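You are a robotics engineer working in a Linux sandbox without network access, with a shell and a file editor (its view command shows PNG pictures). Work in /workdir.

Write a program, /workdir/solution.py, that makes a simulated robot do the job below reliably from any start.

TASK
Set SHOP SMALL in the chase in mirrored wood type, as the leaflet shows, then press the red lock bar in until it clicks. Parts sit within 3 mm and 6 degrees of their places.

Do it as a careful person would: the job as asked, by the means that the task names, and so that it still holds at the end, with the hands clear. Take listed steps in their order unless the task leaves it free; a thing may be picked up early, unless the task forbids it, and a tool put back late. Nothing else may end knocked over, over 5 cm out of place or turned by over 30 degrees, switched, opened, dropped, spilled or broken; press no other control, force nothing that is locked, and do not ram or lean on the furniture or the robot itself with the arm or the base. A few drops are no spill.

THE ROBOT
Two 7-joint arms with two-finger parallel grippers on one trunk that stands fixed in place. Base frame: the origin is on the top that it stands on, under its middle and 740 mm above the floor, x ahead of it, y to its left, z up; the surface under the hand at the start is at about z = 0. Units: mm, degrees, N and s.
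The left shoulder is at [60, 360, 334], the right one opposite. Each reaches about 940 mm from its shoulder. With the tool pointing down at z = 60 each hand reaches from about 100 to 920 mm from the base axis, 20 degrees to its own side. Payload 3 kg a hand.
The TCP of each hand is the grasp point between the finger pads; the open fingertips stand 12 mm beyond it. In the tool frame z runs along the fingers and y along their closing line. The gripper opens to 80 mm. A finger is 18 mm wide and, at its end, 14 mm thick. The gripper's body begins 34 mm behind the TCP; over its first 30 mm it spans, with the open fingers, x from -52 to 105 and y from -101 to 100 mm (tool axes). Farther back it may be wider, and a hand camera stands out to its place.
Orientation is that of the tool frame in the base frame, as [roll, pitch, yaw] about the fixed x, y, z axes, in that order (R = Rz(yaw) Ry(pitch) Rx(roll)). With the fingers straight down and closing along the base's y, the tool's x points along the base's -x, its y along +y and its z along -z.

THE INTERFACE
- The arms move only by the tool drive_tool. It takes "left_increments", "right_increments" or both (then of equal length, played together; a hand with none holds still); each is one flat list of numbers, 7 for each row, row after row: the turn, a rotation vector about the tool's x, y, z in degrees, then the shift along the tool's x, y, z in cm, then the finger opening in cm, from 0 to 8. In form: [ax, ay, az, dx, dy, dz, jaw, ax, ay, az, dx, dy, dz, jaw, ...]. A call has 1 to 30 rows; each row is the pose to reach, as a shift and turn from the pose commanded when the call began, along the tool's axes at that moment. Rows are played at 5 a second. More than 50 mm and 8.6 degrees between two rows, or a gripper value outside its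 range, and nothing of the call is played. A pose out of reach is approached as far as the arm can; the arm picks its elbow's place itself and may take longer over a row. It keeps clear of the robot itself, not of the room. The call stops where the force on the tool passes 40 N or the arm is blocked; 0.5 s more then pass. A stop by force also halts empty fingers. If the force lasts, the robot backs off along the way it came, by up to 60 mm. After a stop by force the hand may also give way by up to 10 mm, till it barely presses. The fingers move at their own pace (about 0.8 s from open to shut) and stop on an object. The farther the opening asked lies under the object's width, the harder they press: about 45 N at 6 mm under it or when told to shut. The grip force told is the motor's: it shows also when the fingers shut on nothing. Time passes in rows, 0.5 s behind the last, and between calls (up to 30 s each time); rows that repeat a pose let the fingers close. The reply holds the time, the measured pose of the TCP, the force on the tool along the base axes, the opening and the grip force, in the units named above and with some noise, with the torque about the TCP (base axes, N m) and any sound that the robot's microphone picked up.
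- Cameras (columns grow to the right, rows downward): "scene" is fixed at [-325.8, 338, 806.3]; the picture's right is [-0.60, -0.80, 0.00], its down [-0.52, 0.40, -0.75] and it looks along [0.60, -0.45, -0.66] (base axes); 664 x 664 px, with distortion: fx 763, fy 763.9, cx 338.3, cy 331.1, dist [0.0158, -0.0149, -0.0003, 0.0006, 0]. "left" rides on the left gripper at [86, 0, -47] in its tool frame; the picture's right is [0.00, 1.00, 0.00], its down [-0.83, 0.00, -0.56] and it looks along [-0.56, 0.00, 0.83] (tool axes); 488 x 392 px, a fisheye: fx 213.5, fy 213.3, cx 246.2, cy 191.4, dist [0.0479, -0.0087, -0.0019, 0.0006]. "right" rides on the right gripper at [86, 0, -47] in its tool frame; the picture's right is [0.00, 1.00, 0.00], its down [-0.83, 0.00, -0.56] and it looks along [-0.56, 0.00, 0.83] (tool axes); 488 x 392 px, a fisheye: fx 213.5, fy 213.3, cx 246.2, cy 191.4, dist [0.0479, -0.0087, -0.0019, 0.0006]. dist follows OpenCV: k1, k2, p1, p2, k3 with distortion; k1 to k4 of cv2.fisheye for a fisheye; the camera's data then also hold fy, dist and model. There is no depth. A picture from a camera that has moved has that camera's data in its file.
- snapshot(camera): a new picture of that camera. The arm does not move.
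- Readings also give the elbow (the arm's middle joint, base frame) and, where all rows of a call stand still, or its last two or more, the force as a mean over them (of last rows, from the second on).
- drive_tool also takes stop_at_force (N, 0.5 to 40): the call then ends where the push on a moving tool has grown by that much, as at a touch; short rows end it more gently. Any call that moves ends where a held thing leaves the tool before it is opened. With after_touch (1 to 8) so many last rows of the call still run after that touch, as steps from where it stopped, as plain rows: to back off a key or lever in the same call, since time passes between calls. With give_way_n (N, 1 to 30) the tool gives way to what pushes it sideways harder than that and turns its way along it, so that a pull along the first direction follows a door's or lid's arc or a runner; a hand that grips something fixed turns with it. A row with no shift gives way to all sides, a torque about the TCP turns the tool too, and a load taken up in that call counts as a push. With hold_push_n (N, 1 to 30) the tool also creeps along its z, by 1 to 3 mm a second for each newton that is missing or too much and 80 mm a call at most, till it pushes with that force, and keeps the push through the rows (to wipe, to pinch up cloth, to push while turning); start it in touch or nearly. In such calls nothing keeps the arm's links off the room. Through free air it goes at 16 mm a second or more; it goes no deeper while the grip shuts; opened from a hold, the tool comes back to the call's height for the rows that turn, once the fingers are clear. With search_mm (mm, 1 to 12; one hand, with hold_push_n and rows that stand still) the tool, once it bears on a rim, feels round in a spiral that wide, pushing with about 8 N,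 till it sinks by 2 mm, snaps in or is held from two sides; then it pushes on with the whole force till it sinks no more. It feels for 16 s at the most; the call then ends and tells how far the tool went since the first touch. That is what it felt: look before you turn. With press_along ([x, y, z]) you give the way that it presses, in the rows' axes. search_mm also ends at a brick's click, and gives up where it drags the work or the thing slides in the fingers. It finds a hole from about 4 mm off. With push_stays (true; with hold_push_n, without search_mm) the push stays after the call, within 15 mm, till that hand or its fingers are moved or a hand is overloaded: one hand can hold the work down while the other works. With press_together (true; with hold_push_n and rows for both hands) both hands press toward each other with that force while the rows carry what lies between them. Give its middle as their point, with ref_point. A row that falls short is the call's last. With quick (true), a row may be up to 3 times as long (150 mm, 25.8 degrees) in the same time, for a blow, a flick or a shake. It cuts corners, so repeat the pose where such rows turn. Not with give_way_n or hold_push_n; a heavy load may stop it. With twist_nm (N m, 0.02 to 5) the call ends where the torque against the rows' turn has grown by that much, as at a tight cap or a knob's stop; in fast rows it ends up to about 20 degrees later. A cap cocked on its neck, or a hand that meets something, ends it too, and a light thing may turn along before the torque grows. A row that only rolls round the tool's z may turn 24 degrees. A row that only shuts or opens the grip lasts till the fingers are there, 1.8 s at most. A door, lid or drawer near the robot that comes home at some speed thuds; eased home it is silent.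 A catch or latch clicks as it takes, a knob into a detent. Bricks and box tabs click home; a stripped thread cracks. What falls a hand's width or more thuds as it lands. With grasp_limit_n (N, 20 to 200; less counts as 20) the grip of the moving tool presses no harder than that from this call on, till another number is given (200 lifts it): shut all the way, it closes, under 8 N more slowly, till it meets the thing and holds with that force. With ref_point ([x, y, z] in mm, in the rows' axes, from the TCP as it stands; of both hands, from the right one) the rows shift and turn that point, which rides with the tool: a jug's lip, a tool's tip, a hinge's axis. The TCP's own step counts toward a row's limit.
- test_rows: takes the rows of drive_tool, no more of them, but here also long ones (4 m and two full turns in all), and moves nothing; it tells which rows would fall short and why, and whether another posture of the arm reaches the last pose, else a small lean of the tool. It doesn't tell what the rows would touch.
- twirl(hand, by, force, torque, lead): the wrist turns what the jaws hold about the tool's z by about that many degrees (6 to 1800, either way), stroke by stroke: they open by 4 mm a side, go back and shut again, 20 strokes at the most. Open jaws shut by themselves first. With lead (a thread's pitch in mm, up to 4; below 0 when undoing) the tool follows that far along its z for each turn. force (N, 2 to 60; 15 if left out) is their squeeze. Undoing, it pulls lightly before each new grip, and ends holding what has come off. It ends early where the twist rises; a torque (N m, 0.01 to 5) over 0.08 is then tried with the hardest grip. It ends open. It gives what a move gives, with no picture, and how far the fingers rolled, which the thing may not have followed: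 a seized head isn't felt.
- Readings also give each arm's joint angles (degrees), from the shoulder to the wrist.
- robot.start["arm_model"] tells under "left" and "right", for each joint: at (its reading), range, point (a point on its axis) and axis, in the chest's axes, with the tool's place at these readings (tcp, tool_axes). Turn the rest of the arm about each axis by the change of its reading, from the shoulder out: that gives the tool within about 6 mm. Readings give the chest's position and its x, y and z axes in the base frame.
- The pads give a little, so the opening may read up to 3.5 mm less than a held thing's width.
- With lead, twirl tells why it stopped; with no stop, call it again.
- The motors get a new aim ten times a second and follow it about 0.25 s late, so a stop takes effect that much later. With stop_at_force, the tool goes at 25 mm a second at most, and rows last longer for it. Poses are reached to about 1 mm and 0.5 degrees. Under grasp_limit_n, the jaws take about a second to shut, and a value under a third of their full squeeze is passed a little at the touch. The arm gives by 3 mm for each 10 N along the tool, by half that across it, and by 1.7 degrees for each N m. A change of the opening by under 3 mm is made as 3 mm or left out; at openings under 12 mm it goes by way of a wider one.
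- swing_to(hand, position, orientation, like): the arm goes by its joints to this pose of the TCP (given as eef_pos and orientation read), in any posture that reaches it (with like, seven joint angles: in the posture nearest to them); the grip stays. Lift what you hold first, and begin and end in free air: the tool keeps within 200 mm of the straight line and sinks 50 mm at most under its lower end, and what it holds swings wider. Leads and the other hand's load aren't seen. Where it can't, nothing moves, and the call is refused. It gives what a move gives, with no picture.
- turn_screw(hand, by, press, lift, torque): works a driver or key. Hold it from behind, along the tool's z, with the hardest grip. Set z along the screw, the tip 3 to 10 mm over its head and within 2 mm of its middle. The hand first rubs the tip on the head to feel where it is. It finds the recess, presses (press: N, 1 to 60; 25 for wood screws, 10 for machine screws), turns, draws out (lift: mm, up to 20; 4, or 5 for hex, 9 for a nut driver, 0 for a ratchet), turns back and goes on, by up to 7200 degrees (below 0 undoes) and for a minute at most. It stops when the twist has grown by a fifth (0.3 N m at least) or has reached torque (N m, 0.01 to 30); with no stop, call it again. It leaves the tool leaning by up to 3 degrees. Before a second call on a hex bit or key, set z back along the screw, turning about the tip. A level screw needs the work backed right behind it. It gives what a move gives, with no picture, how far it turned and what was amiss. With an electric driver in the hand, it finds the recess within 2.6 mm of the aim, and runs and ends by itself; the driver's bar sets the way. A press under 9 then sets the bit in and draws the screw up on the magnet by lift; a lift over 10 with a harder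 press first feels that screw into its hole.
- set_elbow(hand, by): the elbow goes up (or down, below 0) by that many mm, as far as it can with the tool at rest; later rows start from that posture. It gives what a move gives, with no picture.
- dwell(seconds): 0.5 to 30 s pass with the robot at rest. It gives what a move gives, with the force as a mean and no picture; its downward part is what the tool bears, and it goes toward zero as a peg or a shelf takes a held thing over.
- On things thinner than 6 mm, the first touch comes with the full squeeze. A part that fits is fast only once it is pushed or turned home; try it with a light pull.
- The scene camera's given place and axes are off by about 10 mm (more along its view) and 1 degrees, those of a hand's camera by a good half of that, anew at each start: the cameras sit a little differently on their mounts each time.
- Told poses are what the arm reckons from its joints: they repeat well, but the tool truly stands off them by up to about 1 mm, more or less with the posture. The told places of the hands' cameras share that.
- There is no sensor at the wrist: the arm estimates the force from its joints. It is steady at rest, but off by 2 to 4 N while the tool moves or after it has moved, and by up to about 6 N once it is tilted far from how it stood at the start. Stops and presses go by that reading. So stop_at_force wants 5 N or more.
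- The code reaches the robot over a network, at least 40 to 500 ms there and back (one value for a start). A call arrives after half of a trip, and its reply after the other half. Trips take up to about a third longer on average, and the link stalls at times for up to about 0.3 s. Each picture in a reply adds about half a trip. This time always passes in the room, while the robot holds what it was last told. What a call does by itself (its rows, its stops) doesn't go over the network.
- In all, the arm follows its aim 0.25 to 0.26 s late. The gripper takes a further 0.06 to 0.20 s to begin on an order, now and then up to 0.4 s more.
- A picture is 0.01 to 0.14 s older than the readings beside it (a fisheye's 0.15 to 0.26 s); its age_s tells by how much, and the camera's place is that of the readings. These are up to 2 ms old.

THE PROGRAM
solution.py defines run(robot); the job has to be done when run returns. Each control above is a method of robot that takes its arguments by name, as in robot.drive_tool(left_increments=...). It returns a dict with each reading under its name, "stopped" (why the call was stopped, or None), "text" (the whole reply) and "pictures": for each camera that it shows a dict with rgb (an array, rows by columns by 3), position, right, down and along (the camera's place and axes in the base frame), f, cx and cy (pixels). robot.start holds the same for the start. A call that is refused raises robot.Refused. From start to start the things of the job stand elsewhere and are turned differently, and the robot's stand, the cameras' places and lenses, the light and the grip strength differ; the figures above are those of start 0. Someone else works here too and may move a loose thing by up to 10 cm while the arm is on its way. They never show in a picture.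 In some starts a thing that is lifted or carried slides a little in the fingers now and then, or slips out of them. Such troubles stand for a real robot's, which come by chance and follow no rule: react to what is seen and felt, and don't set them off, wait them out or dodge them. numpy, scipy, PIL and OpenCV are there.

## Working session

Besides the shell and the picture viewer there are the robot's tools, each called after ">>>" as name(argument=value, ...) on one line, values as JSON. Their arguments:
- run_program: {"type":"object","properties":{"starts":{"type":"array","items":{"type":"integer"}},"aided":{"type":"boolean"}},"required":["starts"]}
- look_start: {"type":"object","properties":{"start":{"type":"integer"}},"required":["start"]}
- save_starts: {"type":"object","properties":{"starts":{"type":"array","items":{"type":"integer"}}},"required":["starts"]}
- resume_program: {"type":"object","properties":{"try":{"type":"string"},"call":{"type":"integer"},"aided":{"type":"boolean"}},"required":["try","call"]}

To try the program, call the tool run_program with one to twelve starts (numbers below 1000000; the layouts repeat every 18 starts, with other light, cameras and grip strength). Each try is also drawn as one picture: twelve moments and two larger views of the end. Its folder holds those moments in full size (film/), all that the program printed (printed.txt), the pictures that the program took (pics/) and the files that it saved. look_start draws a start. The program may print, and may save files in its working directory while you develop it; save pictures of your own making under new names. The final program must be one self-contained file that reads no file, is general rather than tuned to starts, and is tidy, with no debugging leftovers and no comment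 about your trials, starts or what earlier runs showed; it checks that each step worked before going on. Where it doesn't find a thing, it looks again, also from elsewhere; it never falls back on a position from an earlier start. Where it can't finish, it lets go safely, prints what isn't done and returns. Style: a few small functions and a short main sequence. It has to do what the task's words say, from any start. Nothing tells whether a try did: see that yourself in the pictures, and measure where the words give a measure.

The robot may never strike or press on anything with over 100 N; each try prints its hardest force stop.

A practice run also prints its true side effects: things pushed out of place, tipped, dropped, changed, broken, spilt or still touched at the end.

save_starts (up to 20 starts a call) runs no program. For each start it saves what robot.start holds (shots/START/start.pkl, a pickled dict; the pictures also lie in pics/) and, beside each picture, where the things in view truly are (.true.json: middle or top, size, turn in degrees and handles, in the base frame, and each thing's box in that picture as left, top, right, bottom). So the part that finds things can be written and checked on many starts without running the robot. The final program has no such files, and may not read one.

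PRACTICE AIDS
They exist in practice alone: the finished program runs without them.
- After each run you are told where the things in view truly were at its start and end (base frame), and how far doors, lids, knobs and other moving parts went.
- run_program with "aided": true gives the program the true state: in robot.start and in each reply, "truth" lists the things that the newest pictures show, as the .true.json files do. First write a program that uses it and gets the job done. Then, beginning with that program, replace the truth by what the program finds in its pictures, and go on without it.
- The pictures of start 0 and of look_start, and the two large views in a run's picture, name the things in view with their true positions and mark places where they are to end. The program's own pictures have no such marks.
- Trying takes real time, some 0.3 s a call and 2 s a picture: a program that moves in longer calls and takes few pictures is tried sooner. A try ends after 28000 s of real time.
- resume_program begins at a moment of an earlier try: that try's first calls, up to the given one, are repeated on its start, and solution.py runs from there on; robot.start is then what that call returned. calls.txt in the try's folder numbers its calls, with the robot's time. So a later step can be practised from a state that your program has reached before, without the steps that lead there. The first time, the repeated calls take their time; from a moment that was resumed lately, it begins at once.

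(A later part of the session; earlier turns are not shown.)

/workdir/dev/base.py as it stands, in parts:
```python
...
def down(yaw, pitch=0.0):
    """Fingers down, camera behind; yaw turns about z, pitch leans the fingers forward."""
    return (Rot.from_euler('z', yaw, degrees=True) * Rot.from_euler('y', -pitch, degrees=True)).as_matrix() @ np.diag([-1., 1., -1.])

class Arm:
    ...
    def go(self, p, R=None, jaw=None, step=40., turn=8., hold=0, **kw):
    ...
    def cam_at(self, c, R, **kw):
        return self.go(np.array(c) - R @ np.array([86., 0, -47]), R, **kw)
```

View /workdir/runs/003_start0/film.png

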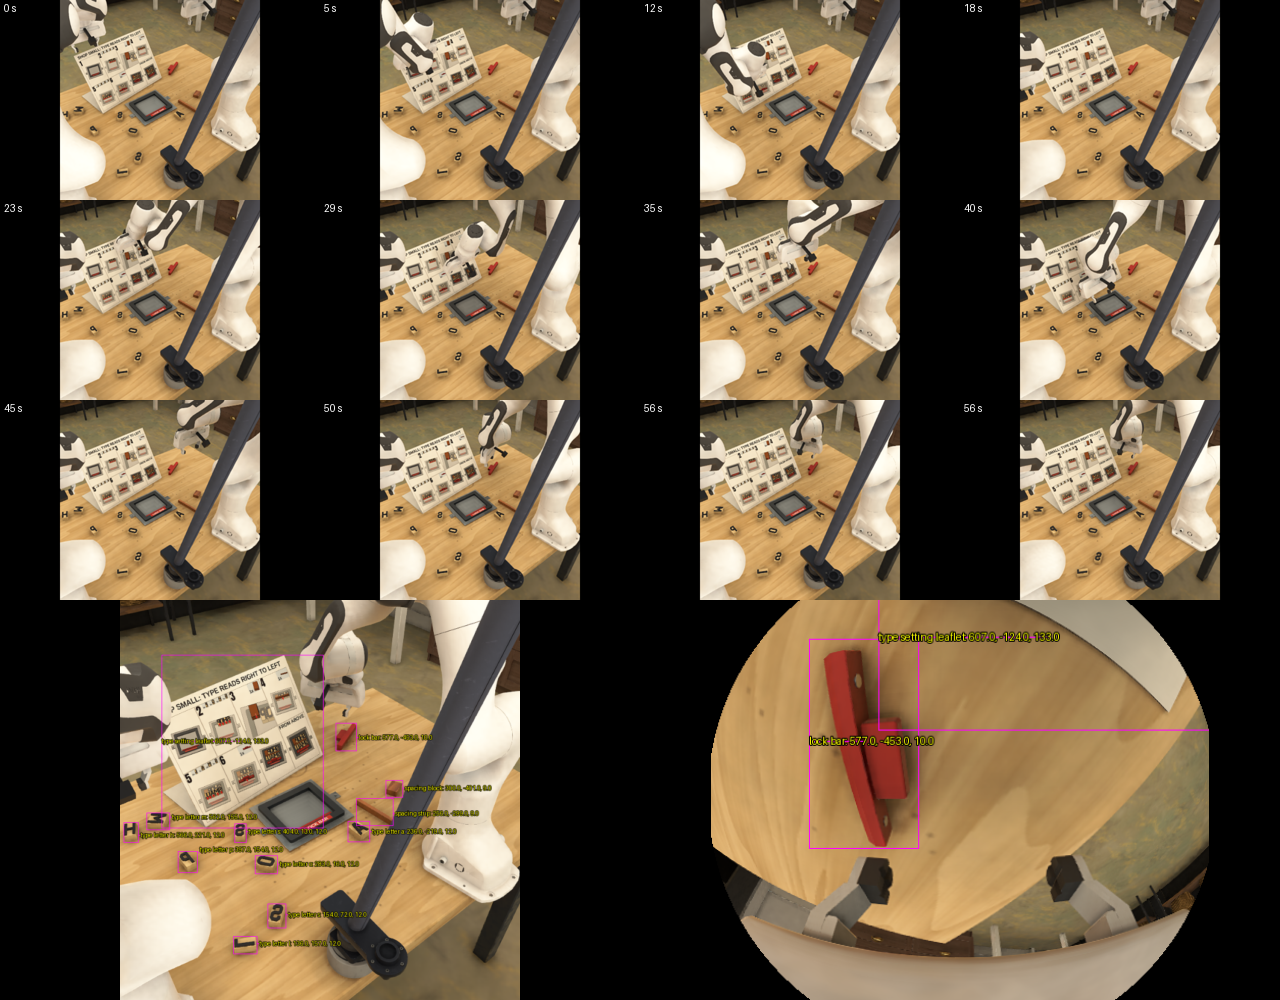

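View /tmp/m0.png

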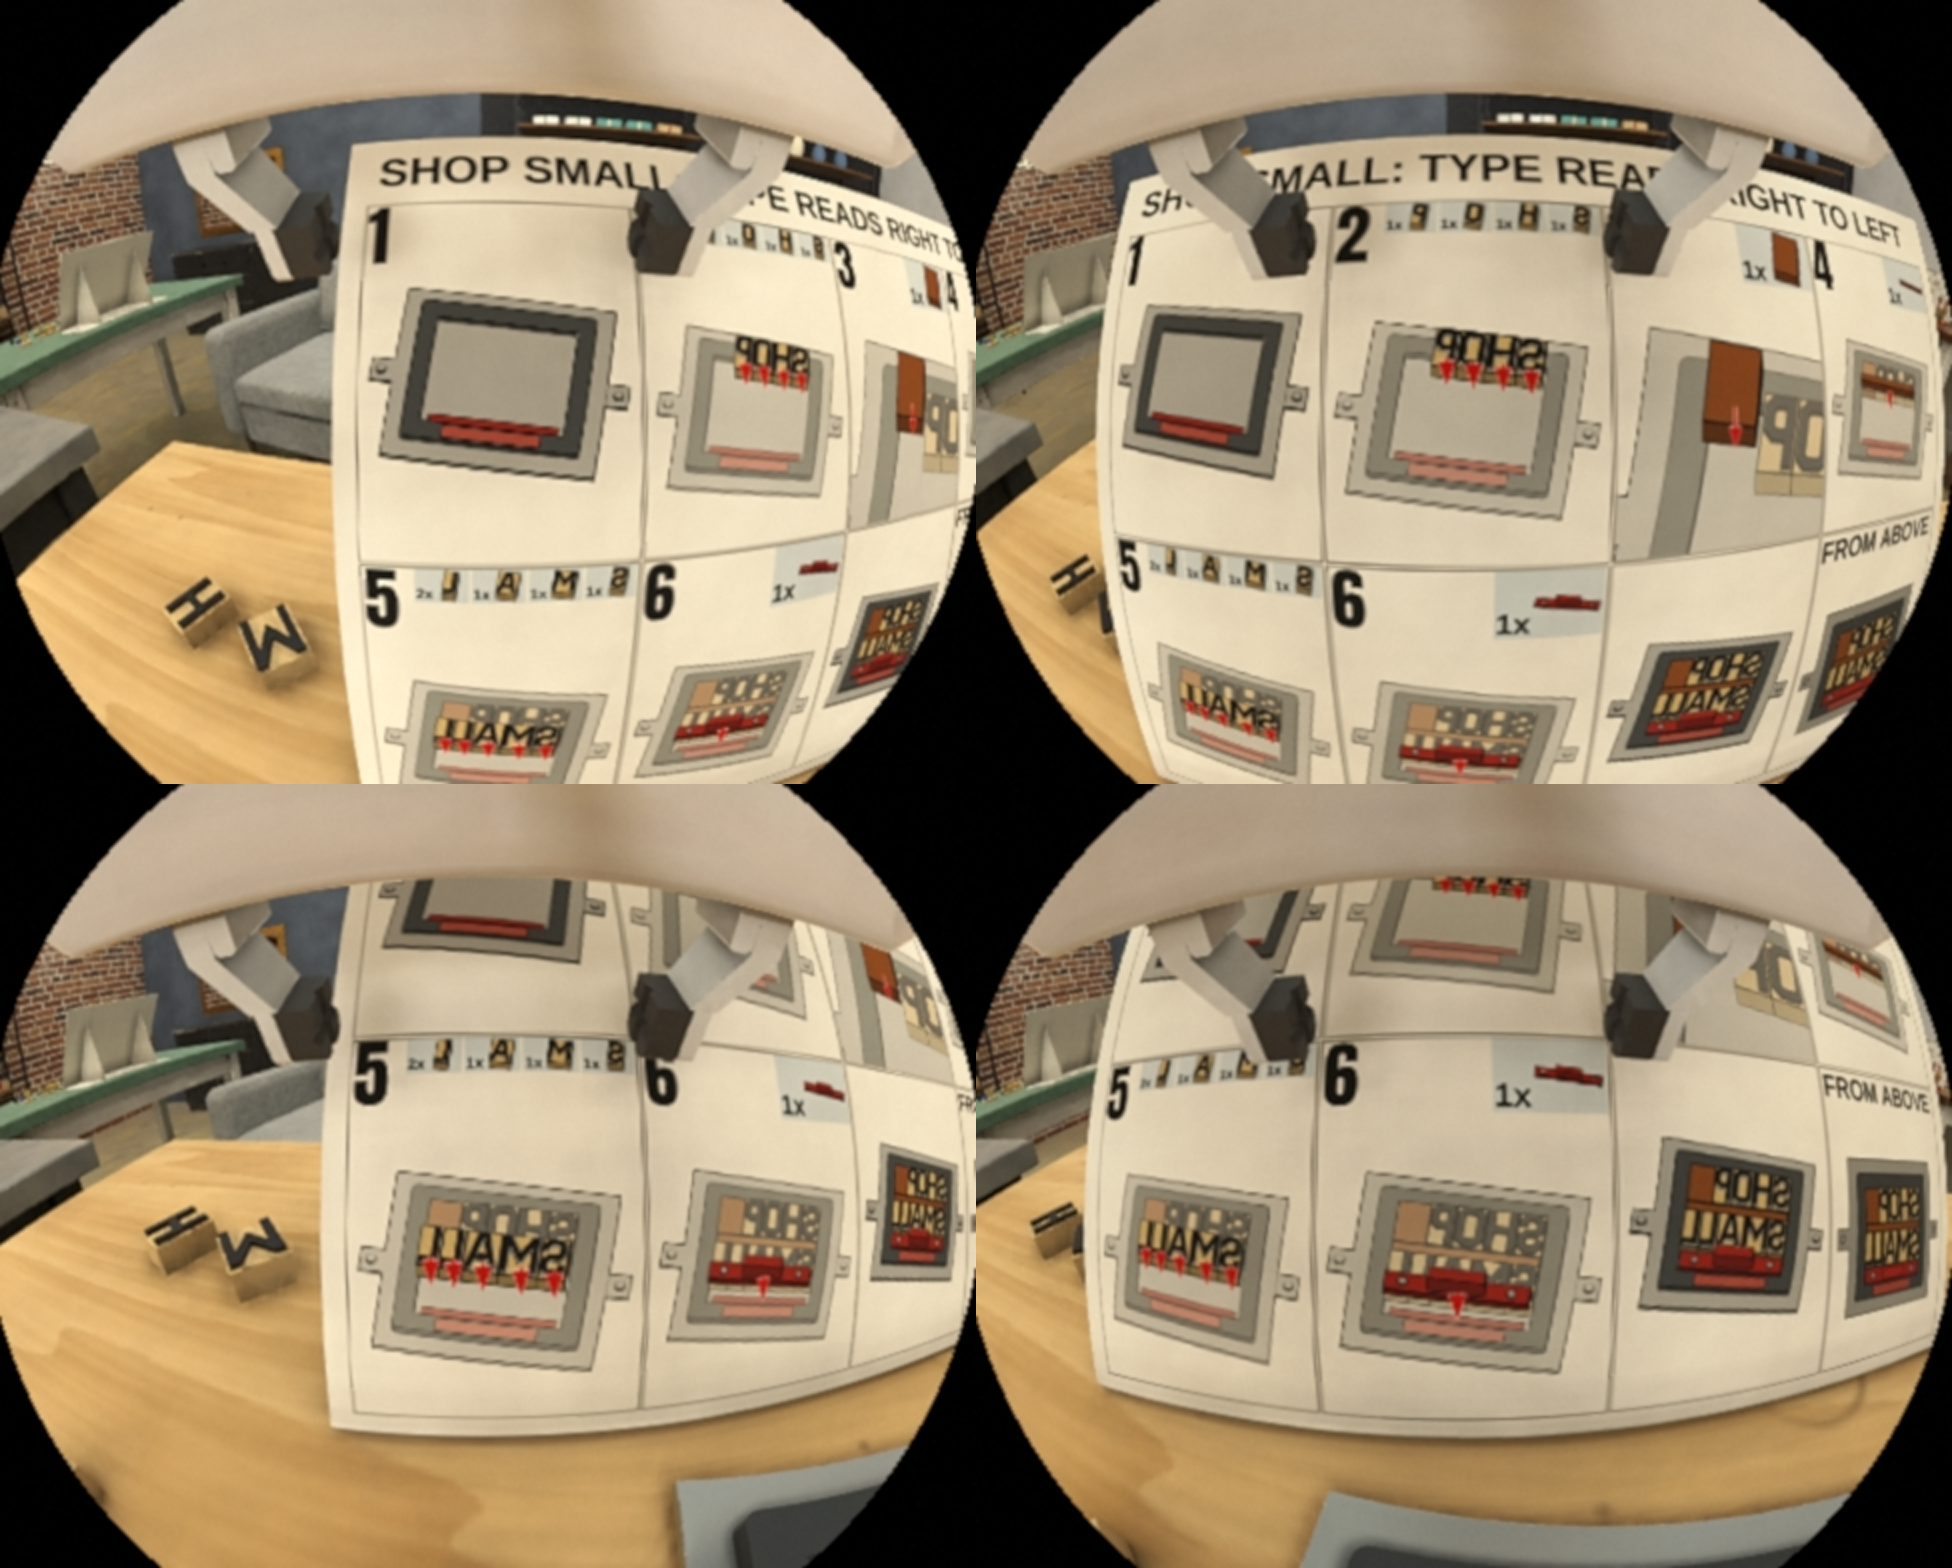

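View /tmp/m1.png

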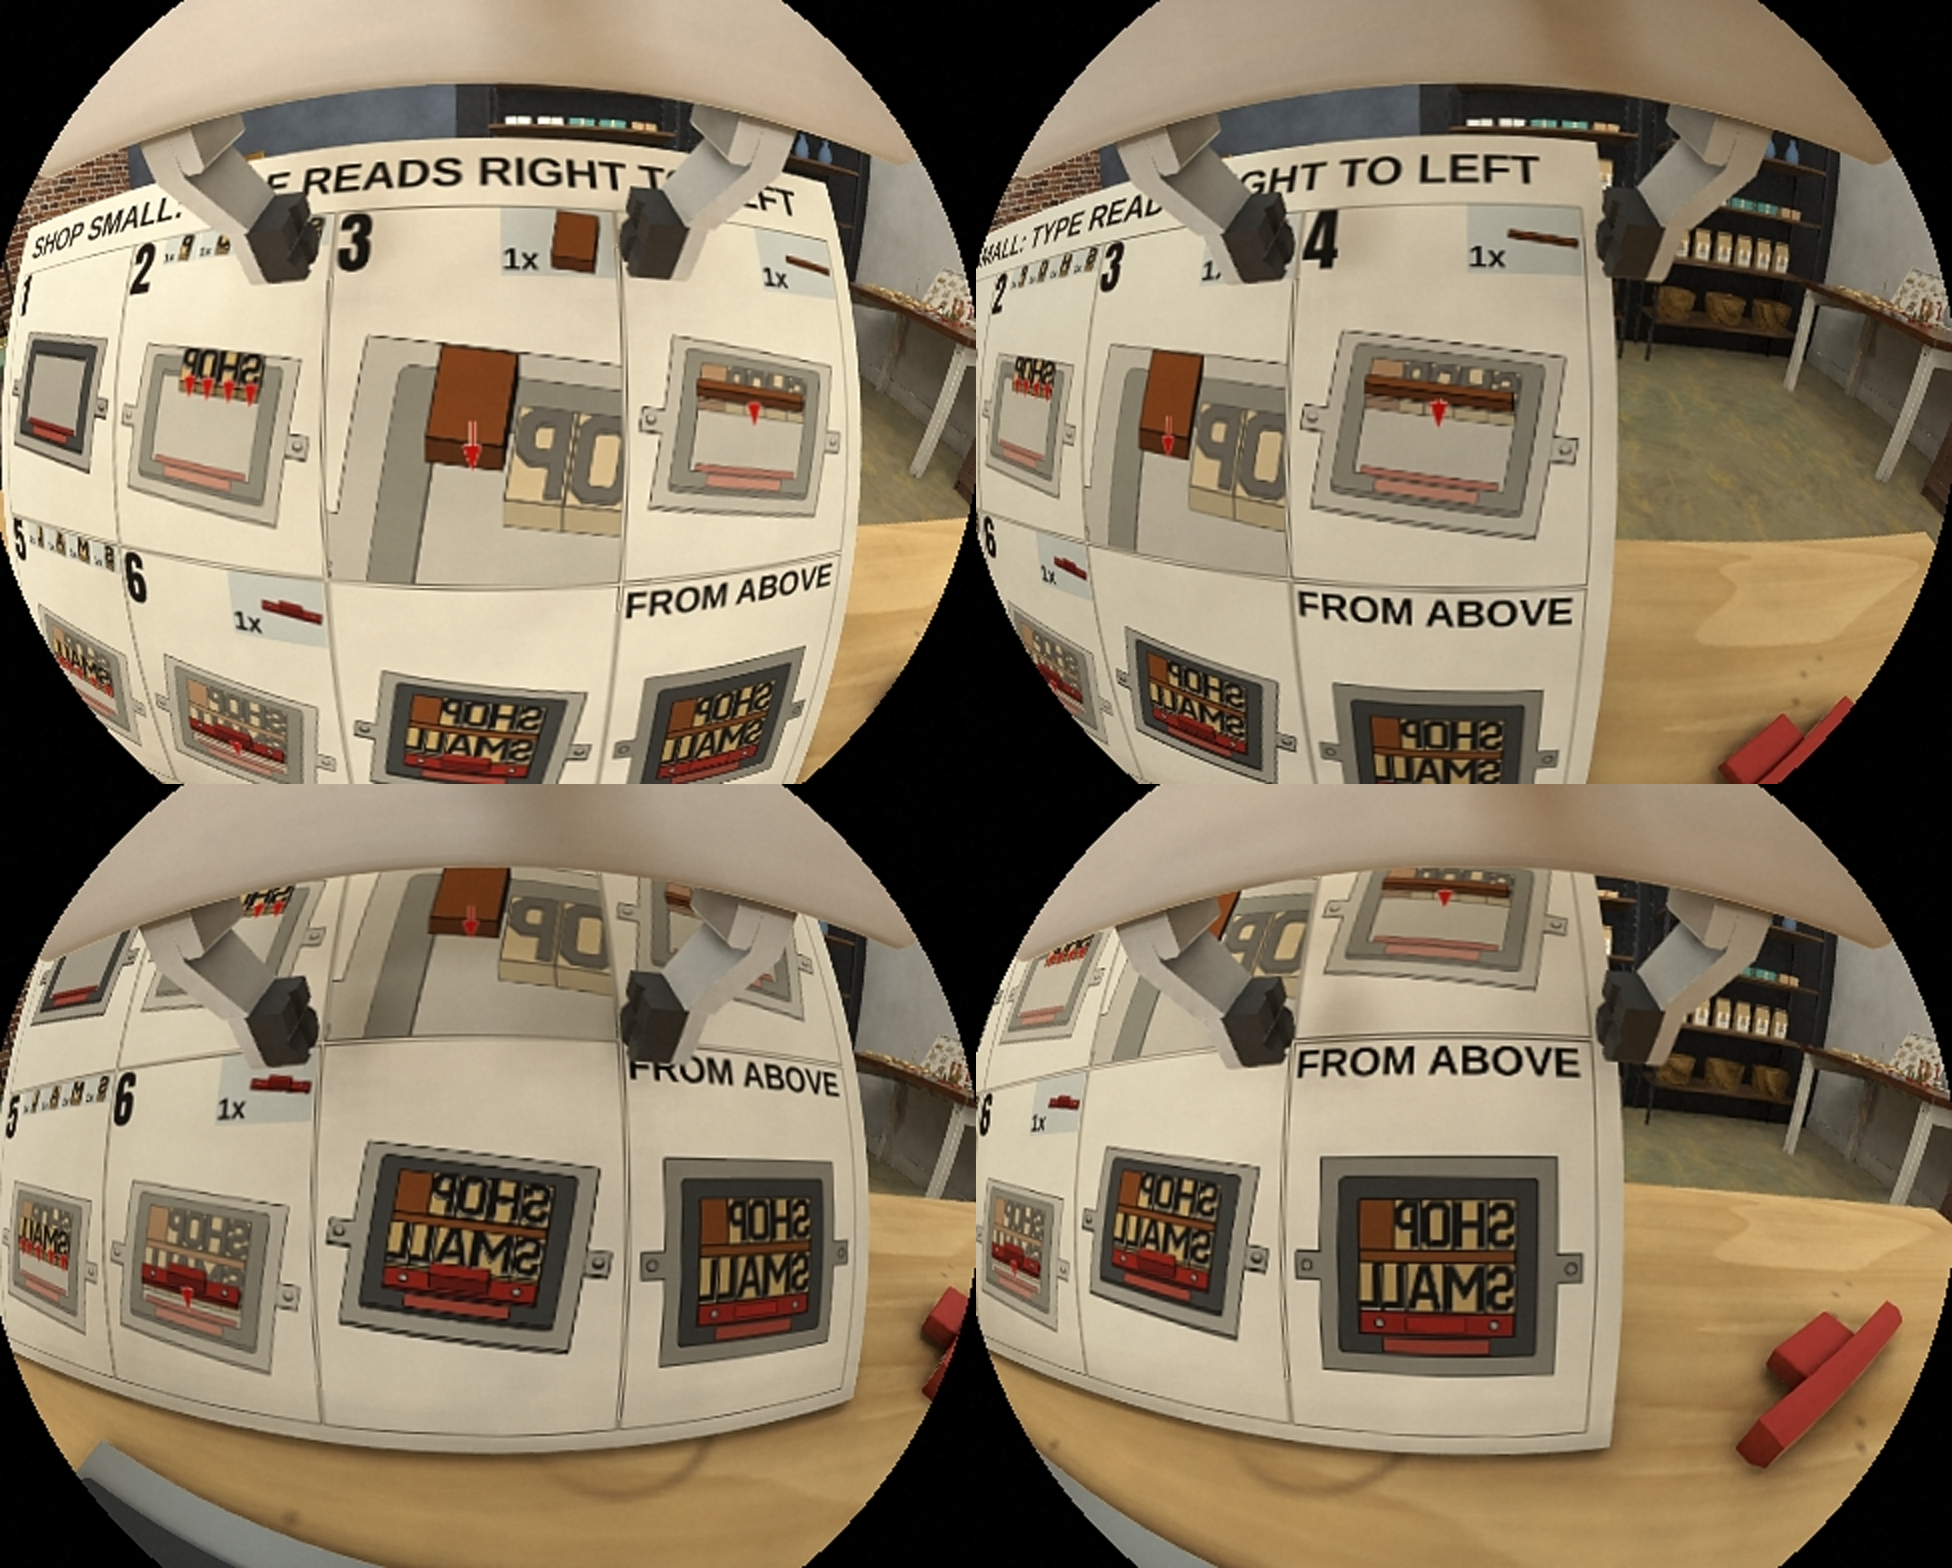

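View /tmp/m2.png

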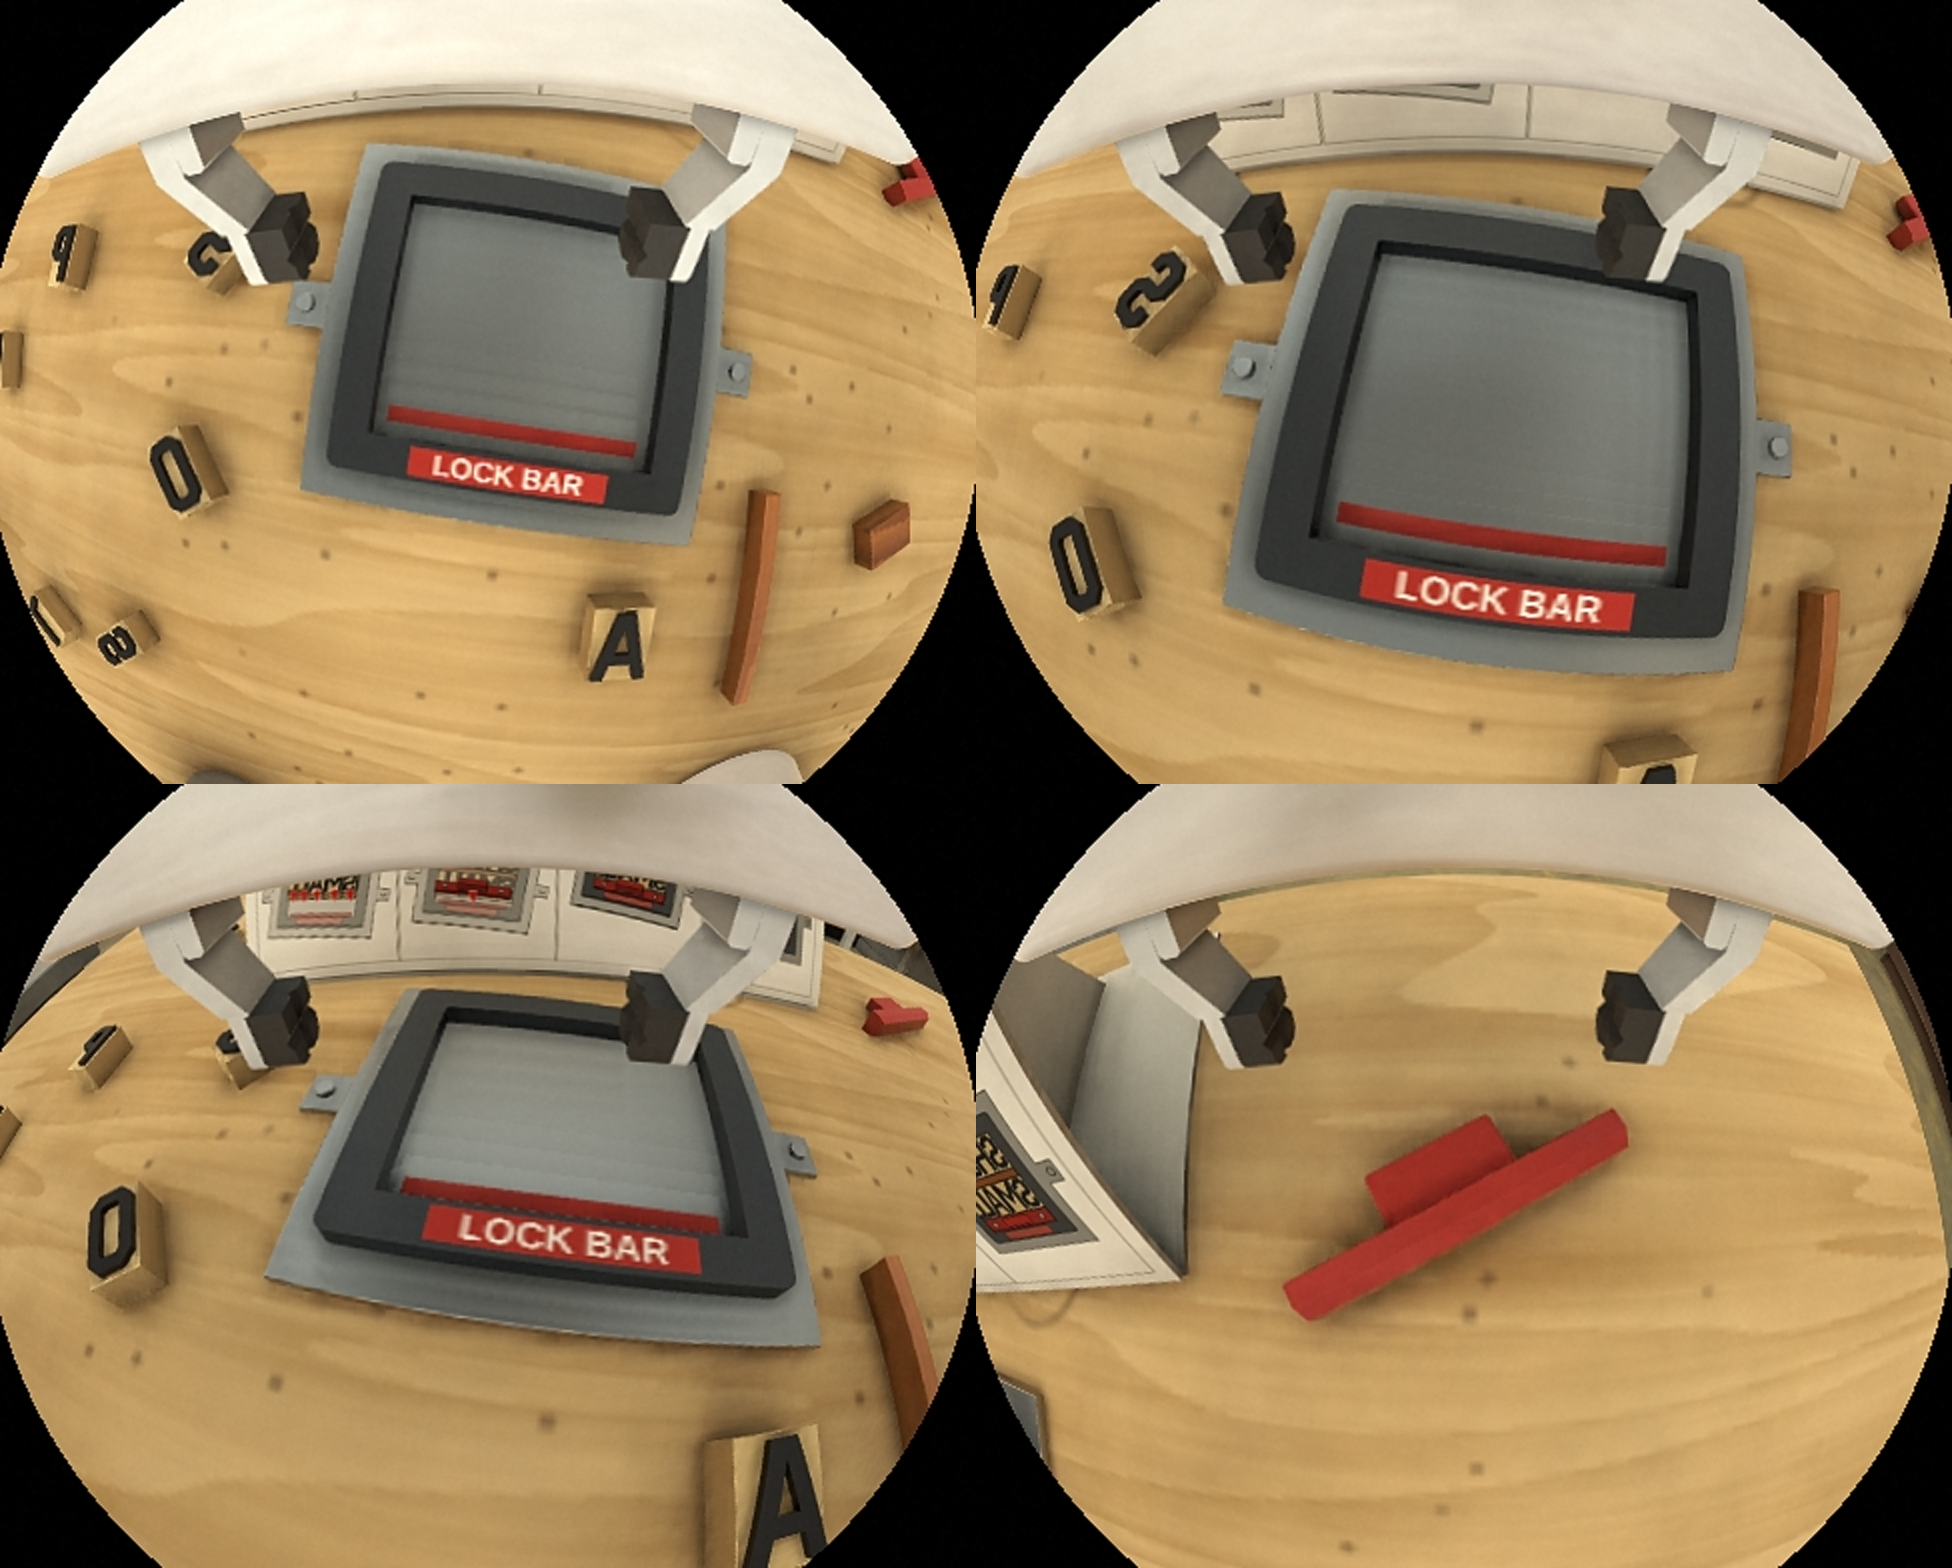

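```bash
cd /workdir; cat > dev/e2.py <<'EOF'
def run(robot):
    L, Rr = Arm(robot, 'left'), Arm(robot, 'right')
    shots = []
    def snap(a, tag):
        r = robot.snapshot(camera=a.side); s = dict(r['pictures'][a.side]); s.update(tag=tag, side=a.side, p=a.p, R=a.R, jaw=a.jaw); shots.append(s); return r
    def look(a, tgt, yaw, pitch, dist, tag):
        R = down(yaw, pitch)
        d = R @ np.array([-0.45, 0, 0.893])
        r = a.cam_at(np.array(tgt) - d * dist, R, hold=2)
        if r['stopped']: print(tag, r['stopped'])
        snap(a, tag)
    L.go([450, 300, 330]); Rr.go([400, -400, 300])
    r = robot.test_rows(left_increments=[0,0,0, 25,-10,30, 8]); print(r)
    r = robot.test_rows(left_increments=[0,0,0, 40,-25,25, 8]); print(r['text'])
    r = robot.test_rows(left_increments=[0,0,170, 0,0,0, 8, 0,0,170, 10,0,20, 8]); print(r['text'])
    r = robot.test_rows(left_increments=[0,0,-170, 0,0,0, 8, 0,0,-170, 10,0,20, 8]); print(r['text'])
    for a in (Rr, L):
        a.go([330, -125, 250], down(0))
        for yaw, pitch, dist in ((0,-25,220),(0,-25,160),(0,0,190),(45,-10,180),(90,-20,170),(90,0,170),(90,15,200),(-45,-10,180),(-90,-20,170),(-90,0,170),(-90,15,200),(0,15,230)):
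            look(a, [345, -125, 15], yaw, pitch, dist, 'chase')
        if a is Rr:
            for n, (x, y, yw) in dict(a=(236,-219,-84), block=(300,-401,-155), strip=(256,-299,-171), bar=(577,-453,119)).items():
                a.go([x, y, 150], down(0))
                for yaw, pitch in ((0,-27),(70,-10),(-70,-10)):
                    look(a, [x, y, 20], yaw, pitch, 135, n)
                a.go([x, y, 150])
            a.go([400, -400, 300], down(0))
    a = L
    for n, (x, y) in dict(o=(283,16), s=(404,13), p=(397,154), l=(320,227), h=(566,221), m=(562,155)).items():
        a.go([min(x,480), y, 150], down(0))
        for yaw, pitch in (((0,-27),(70,-10),(-70,-10)) if x < 500 else ((-90,-5),(-80,10),(-100,-20))):
            look(a, [x, y, 23], yaw, pitch, 130 if n != 'm' else 170, n)
        a.go([min(x,480), y + 30, 150])
    L.go([350, 130, 200], down(0)); 
    Rr.go([350, -100, 190], down(90, 56), hold=2); snap(Rr, 'hand')
    L.go([350, 130, 200], down(90), hold=2); snap(Rr, 'hand')
    L.go([350, 130, 200], down(90), jaw=20, hold=6); snap(Rr, 'hand'); snap(L, 'self')
    pickle.dump(shots, open('shots.pkl', 'wb'))
EOF
cat dev/base.py dev/e2.py > solution.py
```

```text
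(no output)
```

>>> run_program(starts=[0], aided=true)

```text
start 0: the program ran to its end; ended at 177 s after 145 calls; force stops 0; side effects: none; picture: runs/004_start0/film.png
truly, at the start (base frame, mm): type letter s middle [154.0, 72.0, 12.0], turned -139.0 degrees; type letter h middle [566.0, 221.0, 12.0], turned -111.0 degrees; type letter o middle [283.0, 16.0, 12.0], turned -52.0 degrees; type letter p middle [397.0, 154.0, 12.0], turned -87.0 degrees; type letter s middle [404.0, 13.0, 12.0], turned 56.0 degrees; type letter m middle [562.0, 155.0, 12.0], turned 139.0 degrees; type letter a middle [236.0, -219.0, 12.0], turned -84.0 degrees; type letter l middle [136.0, 157.0, 12.0], turned 152.0 degrees; type letter l middle [320.0, 227.0, 12.0], turned -82.0 degrees; spacing block middle [300.0, -401.0, 9.0], turned -155.0 degrees; spacing strip middle [256.0, -299.0, 9.0], turned -171.0 degrees; lock bar middle [577.0, -453.0, 10.0], turned 119.0 degrees; type setting leaflet middle [605.0, -124.0, 133.0], turned -81.0 degrees
truly, at the end (base frame, mm): type letter s middle [154.0, 72.0, 12.0], turned -139.0 degrees; type letter h middle [566.0, 221.0, 12.0], turned -111.0 degrees; type letter o middle [283.0, 16.0, 12.0], turned -52.0 degrees; type letter p middle [397.0, 154.0, 12.0], turned -87.0 degrees; type letter s middle [404.0, 13.0, 12.0], turned 56.0 degrees; type letter m middle [562.0, 155.0, 12.0], turned 139.0 degrees; type letter a middle [137.0, -228.0, 12.0], turned -83.0 degrees; type letter l middle [136.0, 157.0, 12.0], turned 152.0 degrees; type letter l middle [320.0, 227.0, 12.0], turned -82.0 degrees; spacing block middle [300.0, -401.0, 9.0], turned -155.0 degrees; spacing strip middle [256.0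, -299.0, 9.0], turned -171.0 degrees; lock bar middle [577.0, -461.0, 10.0], turned 122.0 degrees; type setting leaflet middle [603.0, -188.0, 133.0], turned -83.0 degrees
 its end (1 is at the shoulder); short by 136.0 mm and 0.0 degrees; another posture of the arm reaches the last pose)', 'left hand would fall short': 'row 1 (row 1: joint 4 at its end (1 is at the shoulder); short by 136.0 mm and 0.0 degrees; another posture of the arm reaches the last pose)', 'truth': [{'name': 'type letter s', 'centre': [154.0, 72.0, 12.0], 'size': [24.0, 42.0, 23.0], 'yaw': -139.0, 'tilt': 0, 'foot_top_z': [0.0, 23.0]}, {'name': 'type letter h', 'centre': [566.0, 221.0, 12.0], 'size': [28.0, 42.0, 23.0], 'yaw': -111.0, 'tilt': 0, 'foot_top_z': [0.0, 23.0]}, {'name': 'type letter o', 'centre': [283.0, 16.0, 12.0], 'size': [26.0, 42.0, 23.0], 'yaw': -52.0, 'tilt': 0, 'foot_top_z': [0.0, 23.0]}, {'name': 'type letter p', 'centre': [397.0, 154.0, 12.0], 'size': [22.0, 42.0, 23.0], 'yaw': -87.0, 'tilt': 0, 'foot_top_z': [0.0, 23.0]}, {'name': 'type letter s', 'centre': [404.0, 13.0, 12.0], 'size': [24.0, 42.0, 23.0], 'yaw': 56.0, 'tilt': 0, 'foot_top_z': [0.0, 23.0]}, {'name': 'type letter m', 'centre': [562.0, 155.0, 12.0], 'size': [35.0, 42.0, 23.0], 'yaw': 139.0, 'tilt': 0, 'foot_top_z': [0.0, 23.0]}, {'name': 'type letter a', 'centre': [236.0, -219.0, 12.0], 'size': [31.0, 42.0, 23.0], 'yaw': -84.0, 'tilt': 0, 'foot_top_z': [0.0, 23.0]}, {'name': 'type letter l', 'centre': [136.0, 157.0, 12.0], 'size': [20.0, 42.0, 23.0], 'yaw': 152.0, 'tilt': 0, 'foot_top_z': [0.0, 23.0]}, {'name': 'type letter l', 'centre': [320.0, 227.0, 12.0], 'size': [20.0, 42.0, 23.0], 'yaw': -82.0, 'tilt': 0, 'foot_top_z': [0.0, 23.0]}, {'name': 'spacing block', 'centre': [300.0, -401.0, 9.0], 'size': [30.0,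 42.0, 18.0], 'yaw': -155.0, 'tilt': 0, 'foot_top_z': [0.0, 18.0]}, {'name': 'spacing strip', 'centre': [256.0, -299.0, 9.0], 'size': [130.0, 10.0, 18.0], 'yaw': -171.0, 'tilt': 0, 'foot_top_z': [0.0, 18.0]}, {'name': 'lock bar', 'centre': [577.0, -453.0, 10.0], 'size': [130.0, 20.0, 36.0], 'yaw': 119.0, 'tilt': 90, 'foot_top_z': [0.0, 20.0]}, {'name': 'type setting leaflet', 'centre': [605.0, -124.0, 133.0], 'size': [420.0, 193.0, 265.0], 'yaw': -81.0, 'tilt': 0, 'foot_top_z': [0.0, 265.0]}], 'pictures': {}}
left hand would fall short: row 1 (row 1: the arm would meet the robot's body; short by 74.0 mm and 0.0 degrees; another posture of the arm reaches the last pose)
every row is in reach
left hand would fall short: row 2 (row 2: joint 2, 7 at its end (1 is at the shoulder); short by 213.0 mm and 2.0 degrees; another posture of the arm reaches the last pose)
```

```bash
cd /workdir; python3 -c "
import pickle,cv2,numpy as np
S=pickle.load(open('runs/004_start0/shots.pkl','rb'))
print([(i,s['tag']) for i,s in enumerate(S)])
ims=[cv2.resize(s['rgb'],None,fx=.4,fy=.4,interpolation=cv2.INTER_AREA)[::-1,::-1] for s in S[:54]]
cv2.imwrite('/tmp/m0.png',np.vstack([np.hstack(ims[i*9:i*9+9]) for i in range(6)])[...,::-1])
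ims=[cv2.resize(s['rgb'],None,fx=1.5,fy=1.5,interpolation=cv2.INTER_CUBIC)[::-1,::-1] for s in S[54:]]
cv2.imwrite('/tmp/m1.png',np.vstack([np.hstack(ims[i*2:i*2+2]) for i in range(2)])[...,::-1])
"
```

```text
[(0, 'chase'), (1, 'chase'), (2, 'chase'), (3, 'chase'), (4, 'chase'), (5, 'chase'), (6, 'chase'), (7, 'chase'), (8, 'chase'), (9, 'chase'), (10, 'chase'), (11, 'chase'), (12, 'a'), (13, 'a'), (14, 'a'), (15, 'block'), (16, 'block'), (17, 'block'), (18, 'strip'), (19, 'strip'), (20, 'strip'), (21, 'bar'), (22, 'bar'), (23, 'bar'), (24, 'chase'), (25, 'chase'), (26, 'chase'), (27, 'chase'), (28, 'chase'), (29, 'chase'), (30, 'chase'), (31, 'chase'), (32, 'chase'), (33, 'chase'), (34, 'chase'), (35, 'chase'), (36, 'o'), (37, 'o'), (38, 'o'), (39, 's'), (40, 's'), (41, 's'), (42, 'p'), (43, 'p'), (44, 'p'), (45, 'l'), (46, 'l'), (47, 'l'), (48, 'h'), (49, 'h'), (50, 'h'), (51, 'm'), (52, 'm'), (53, 'm'), (54, 'hand'), (55, 'hand'), (56, 'hand'), (57, 'self')]
```

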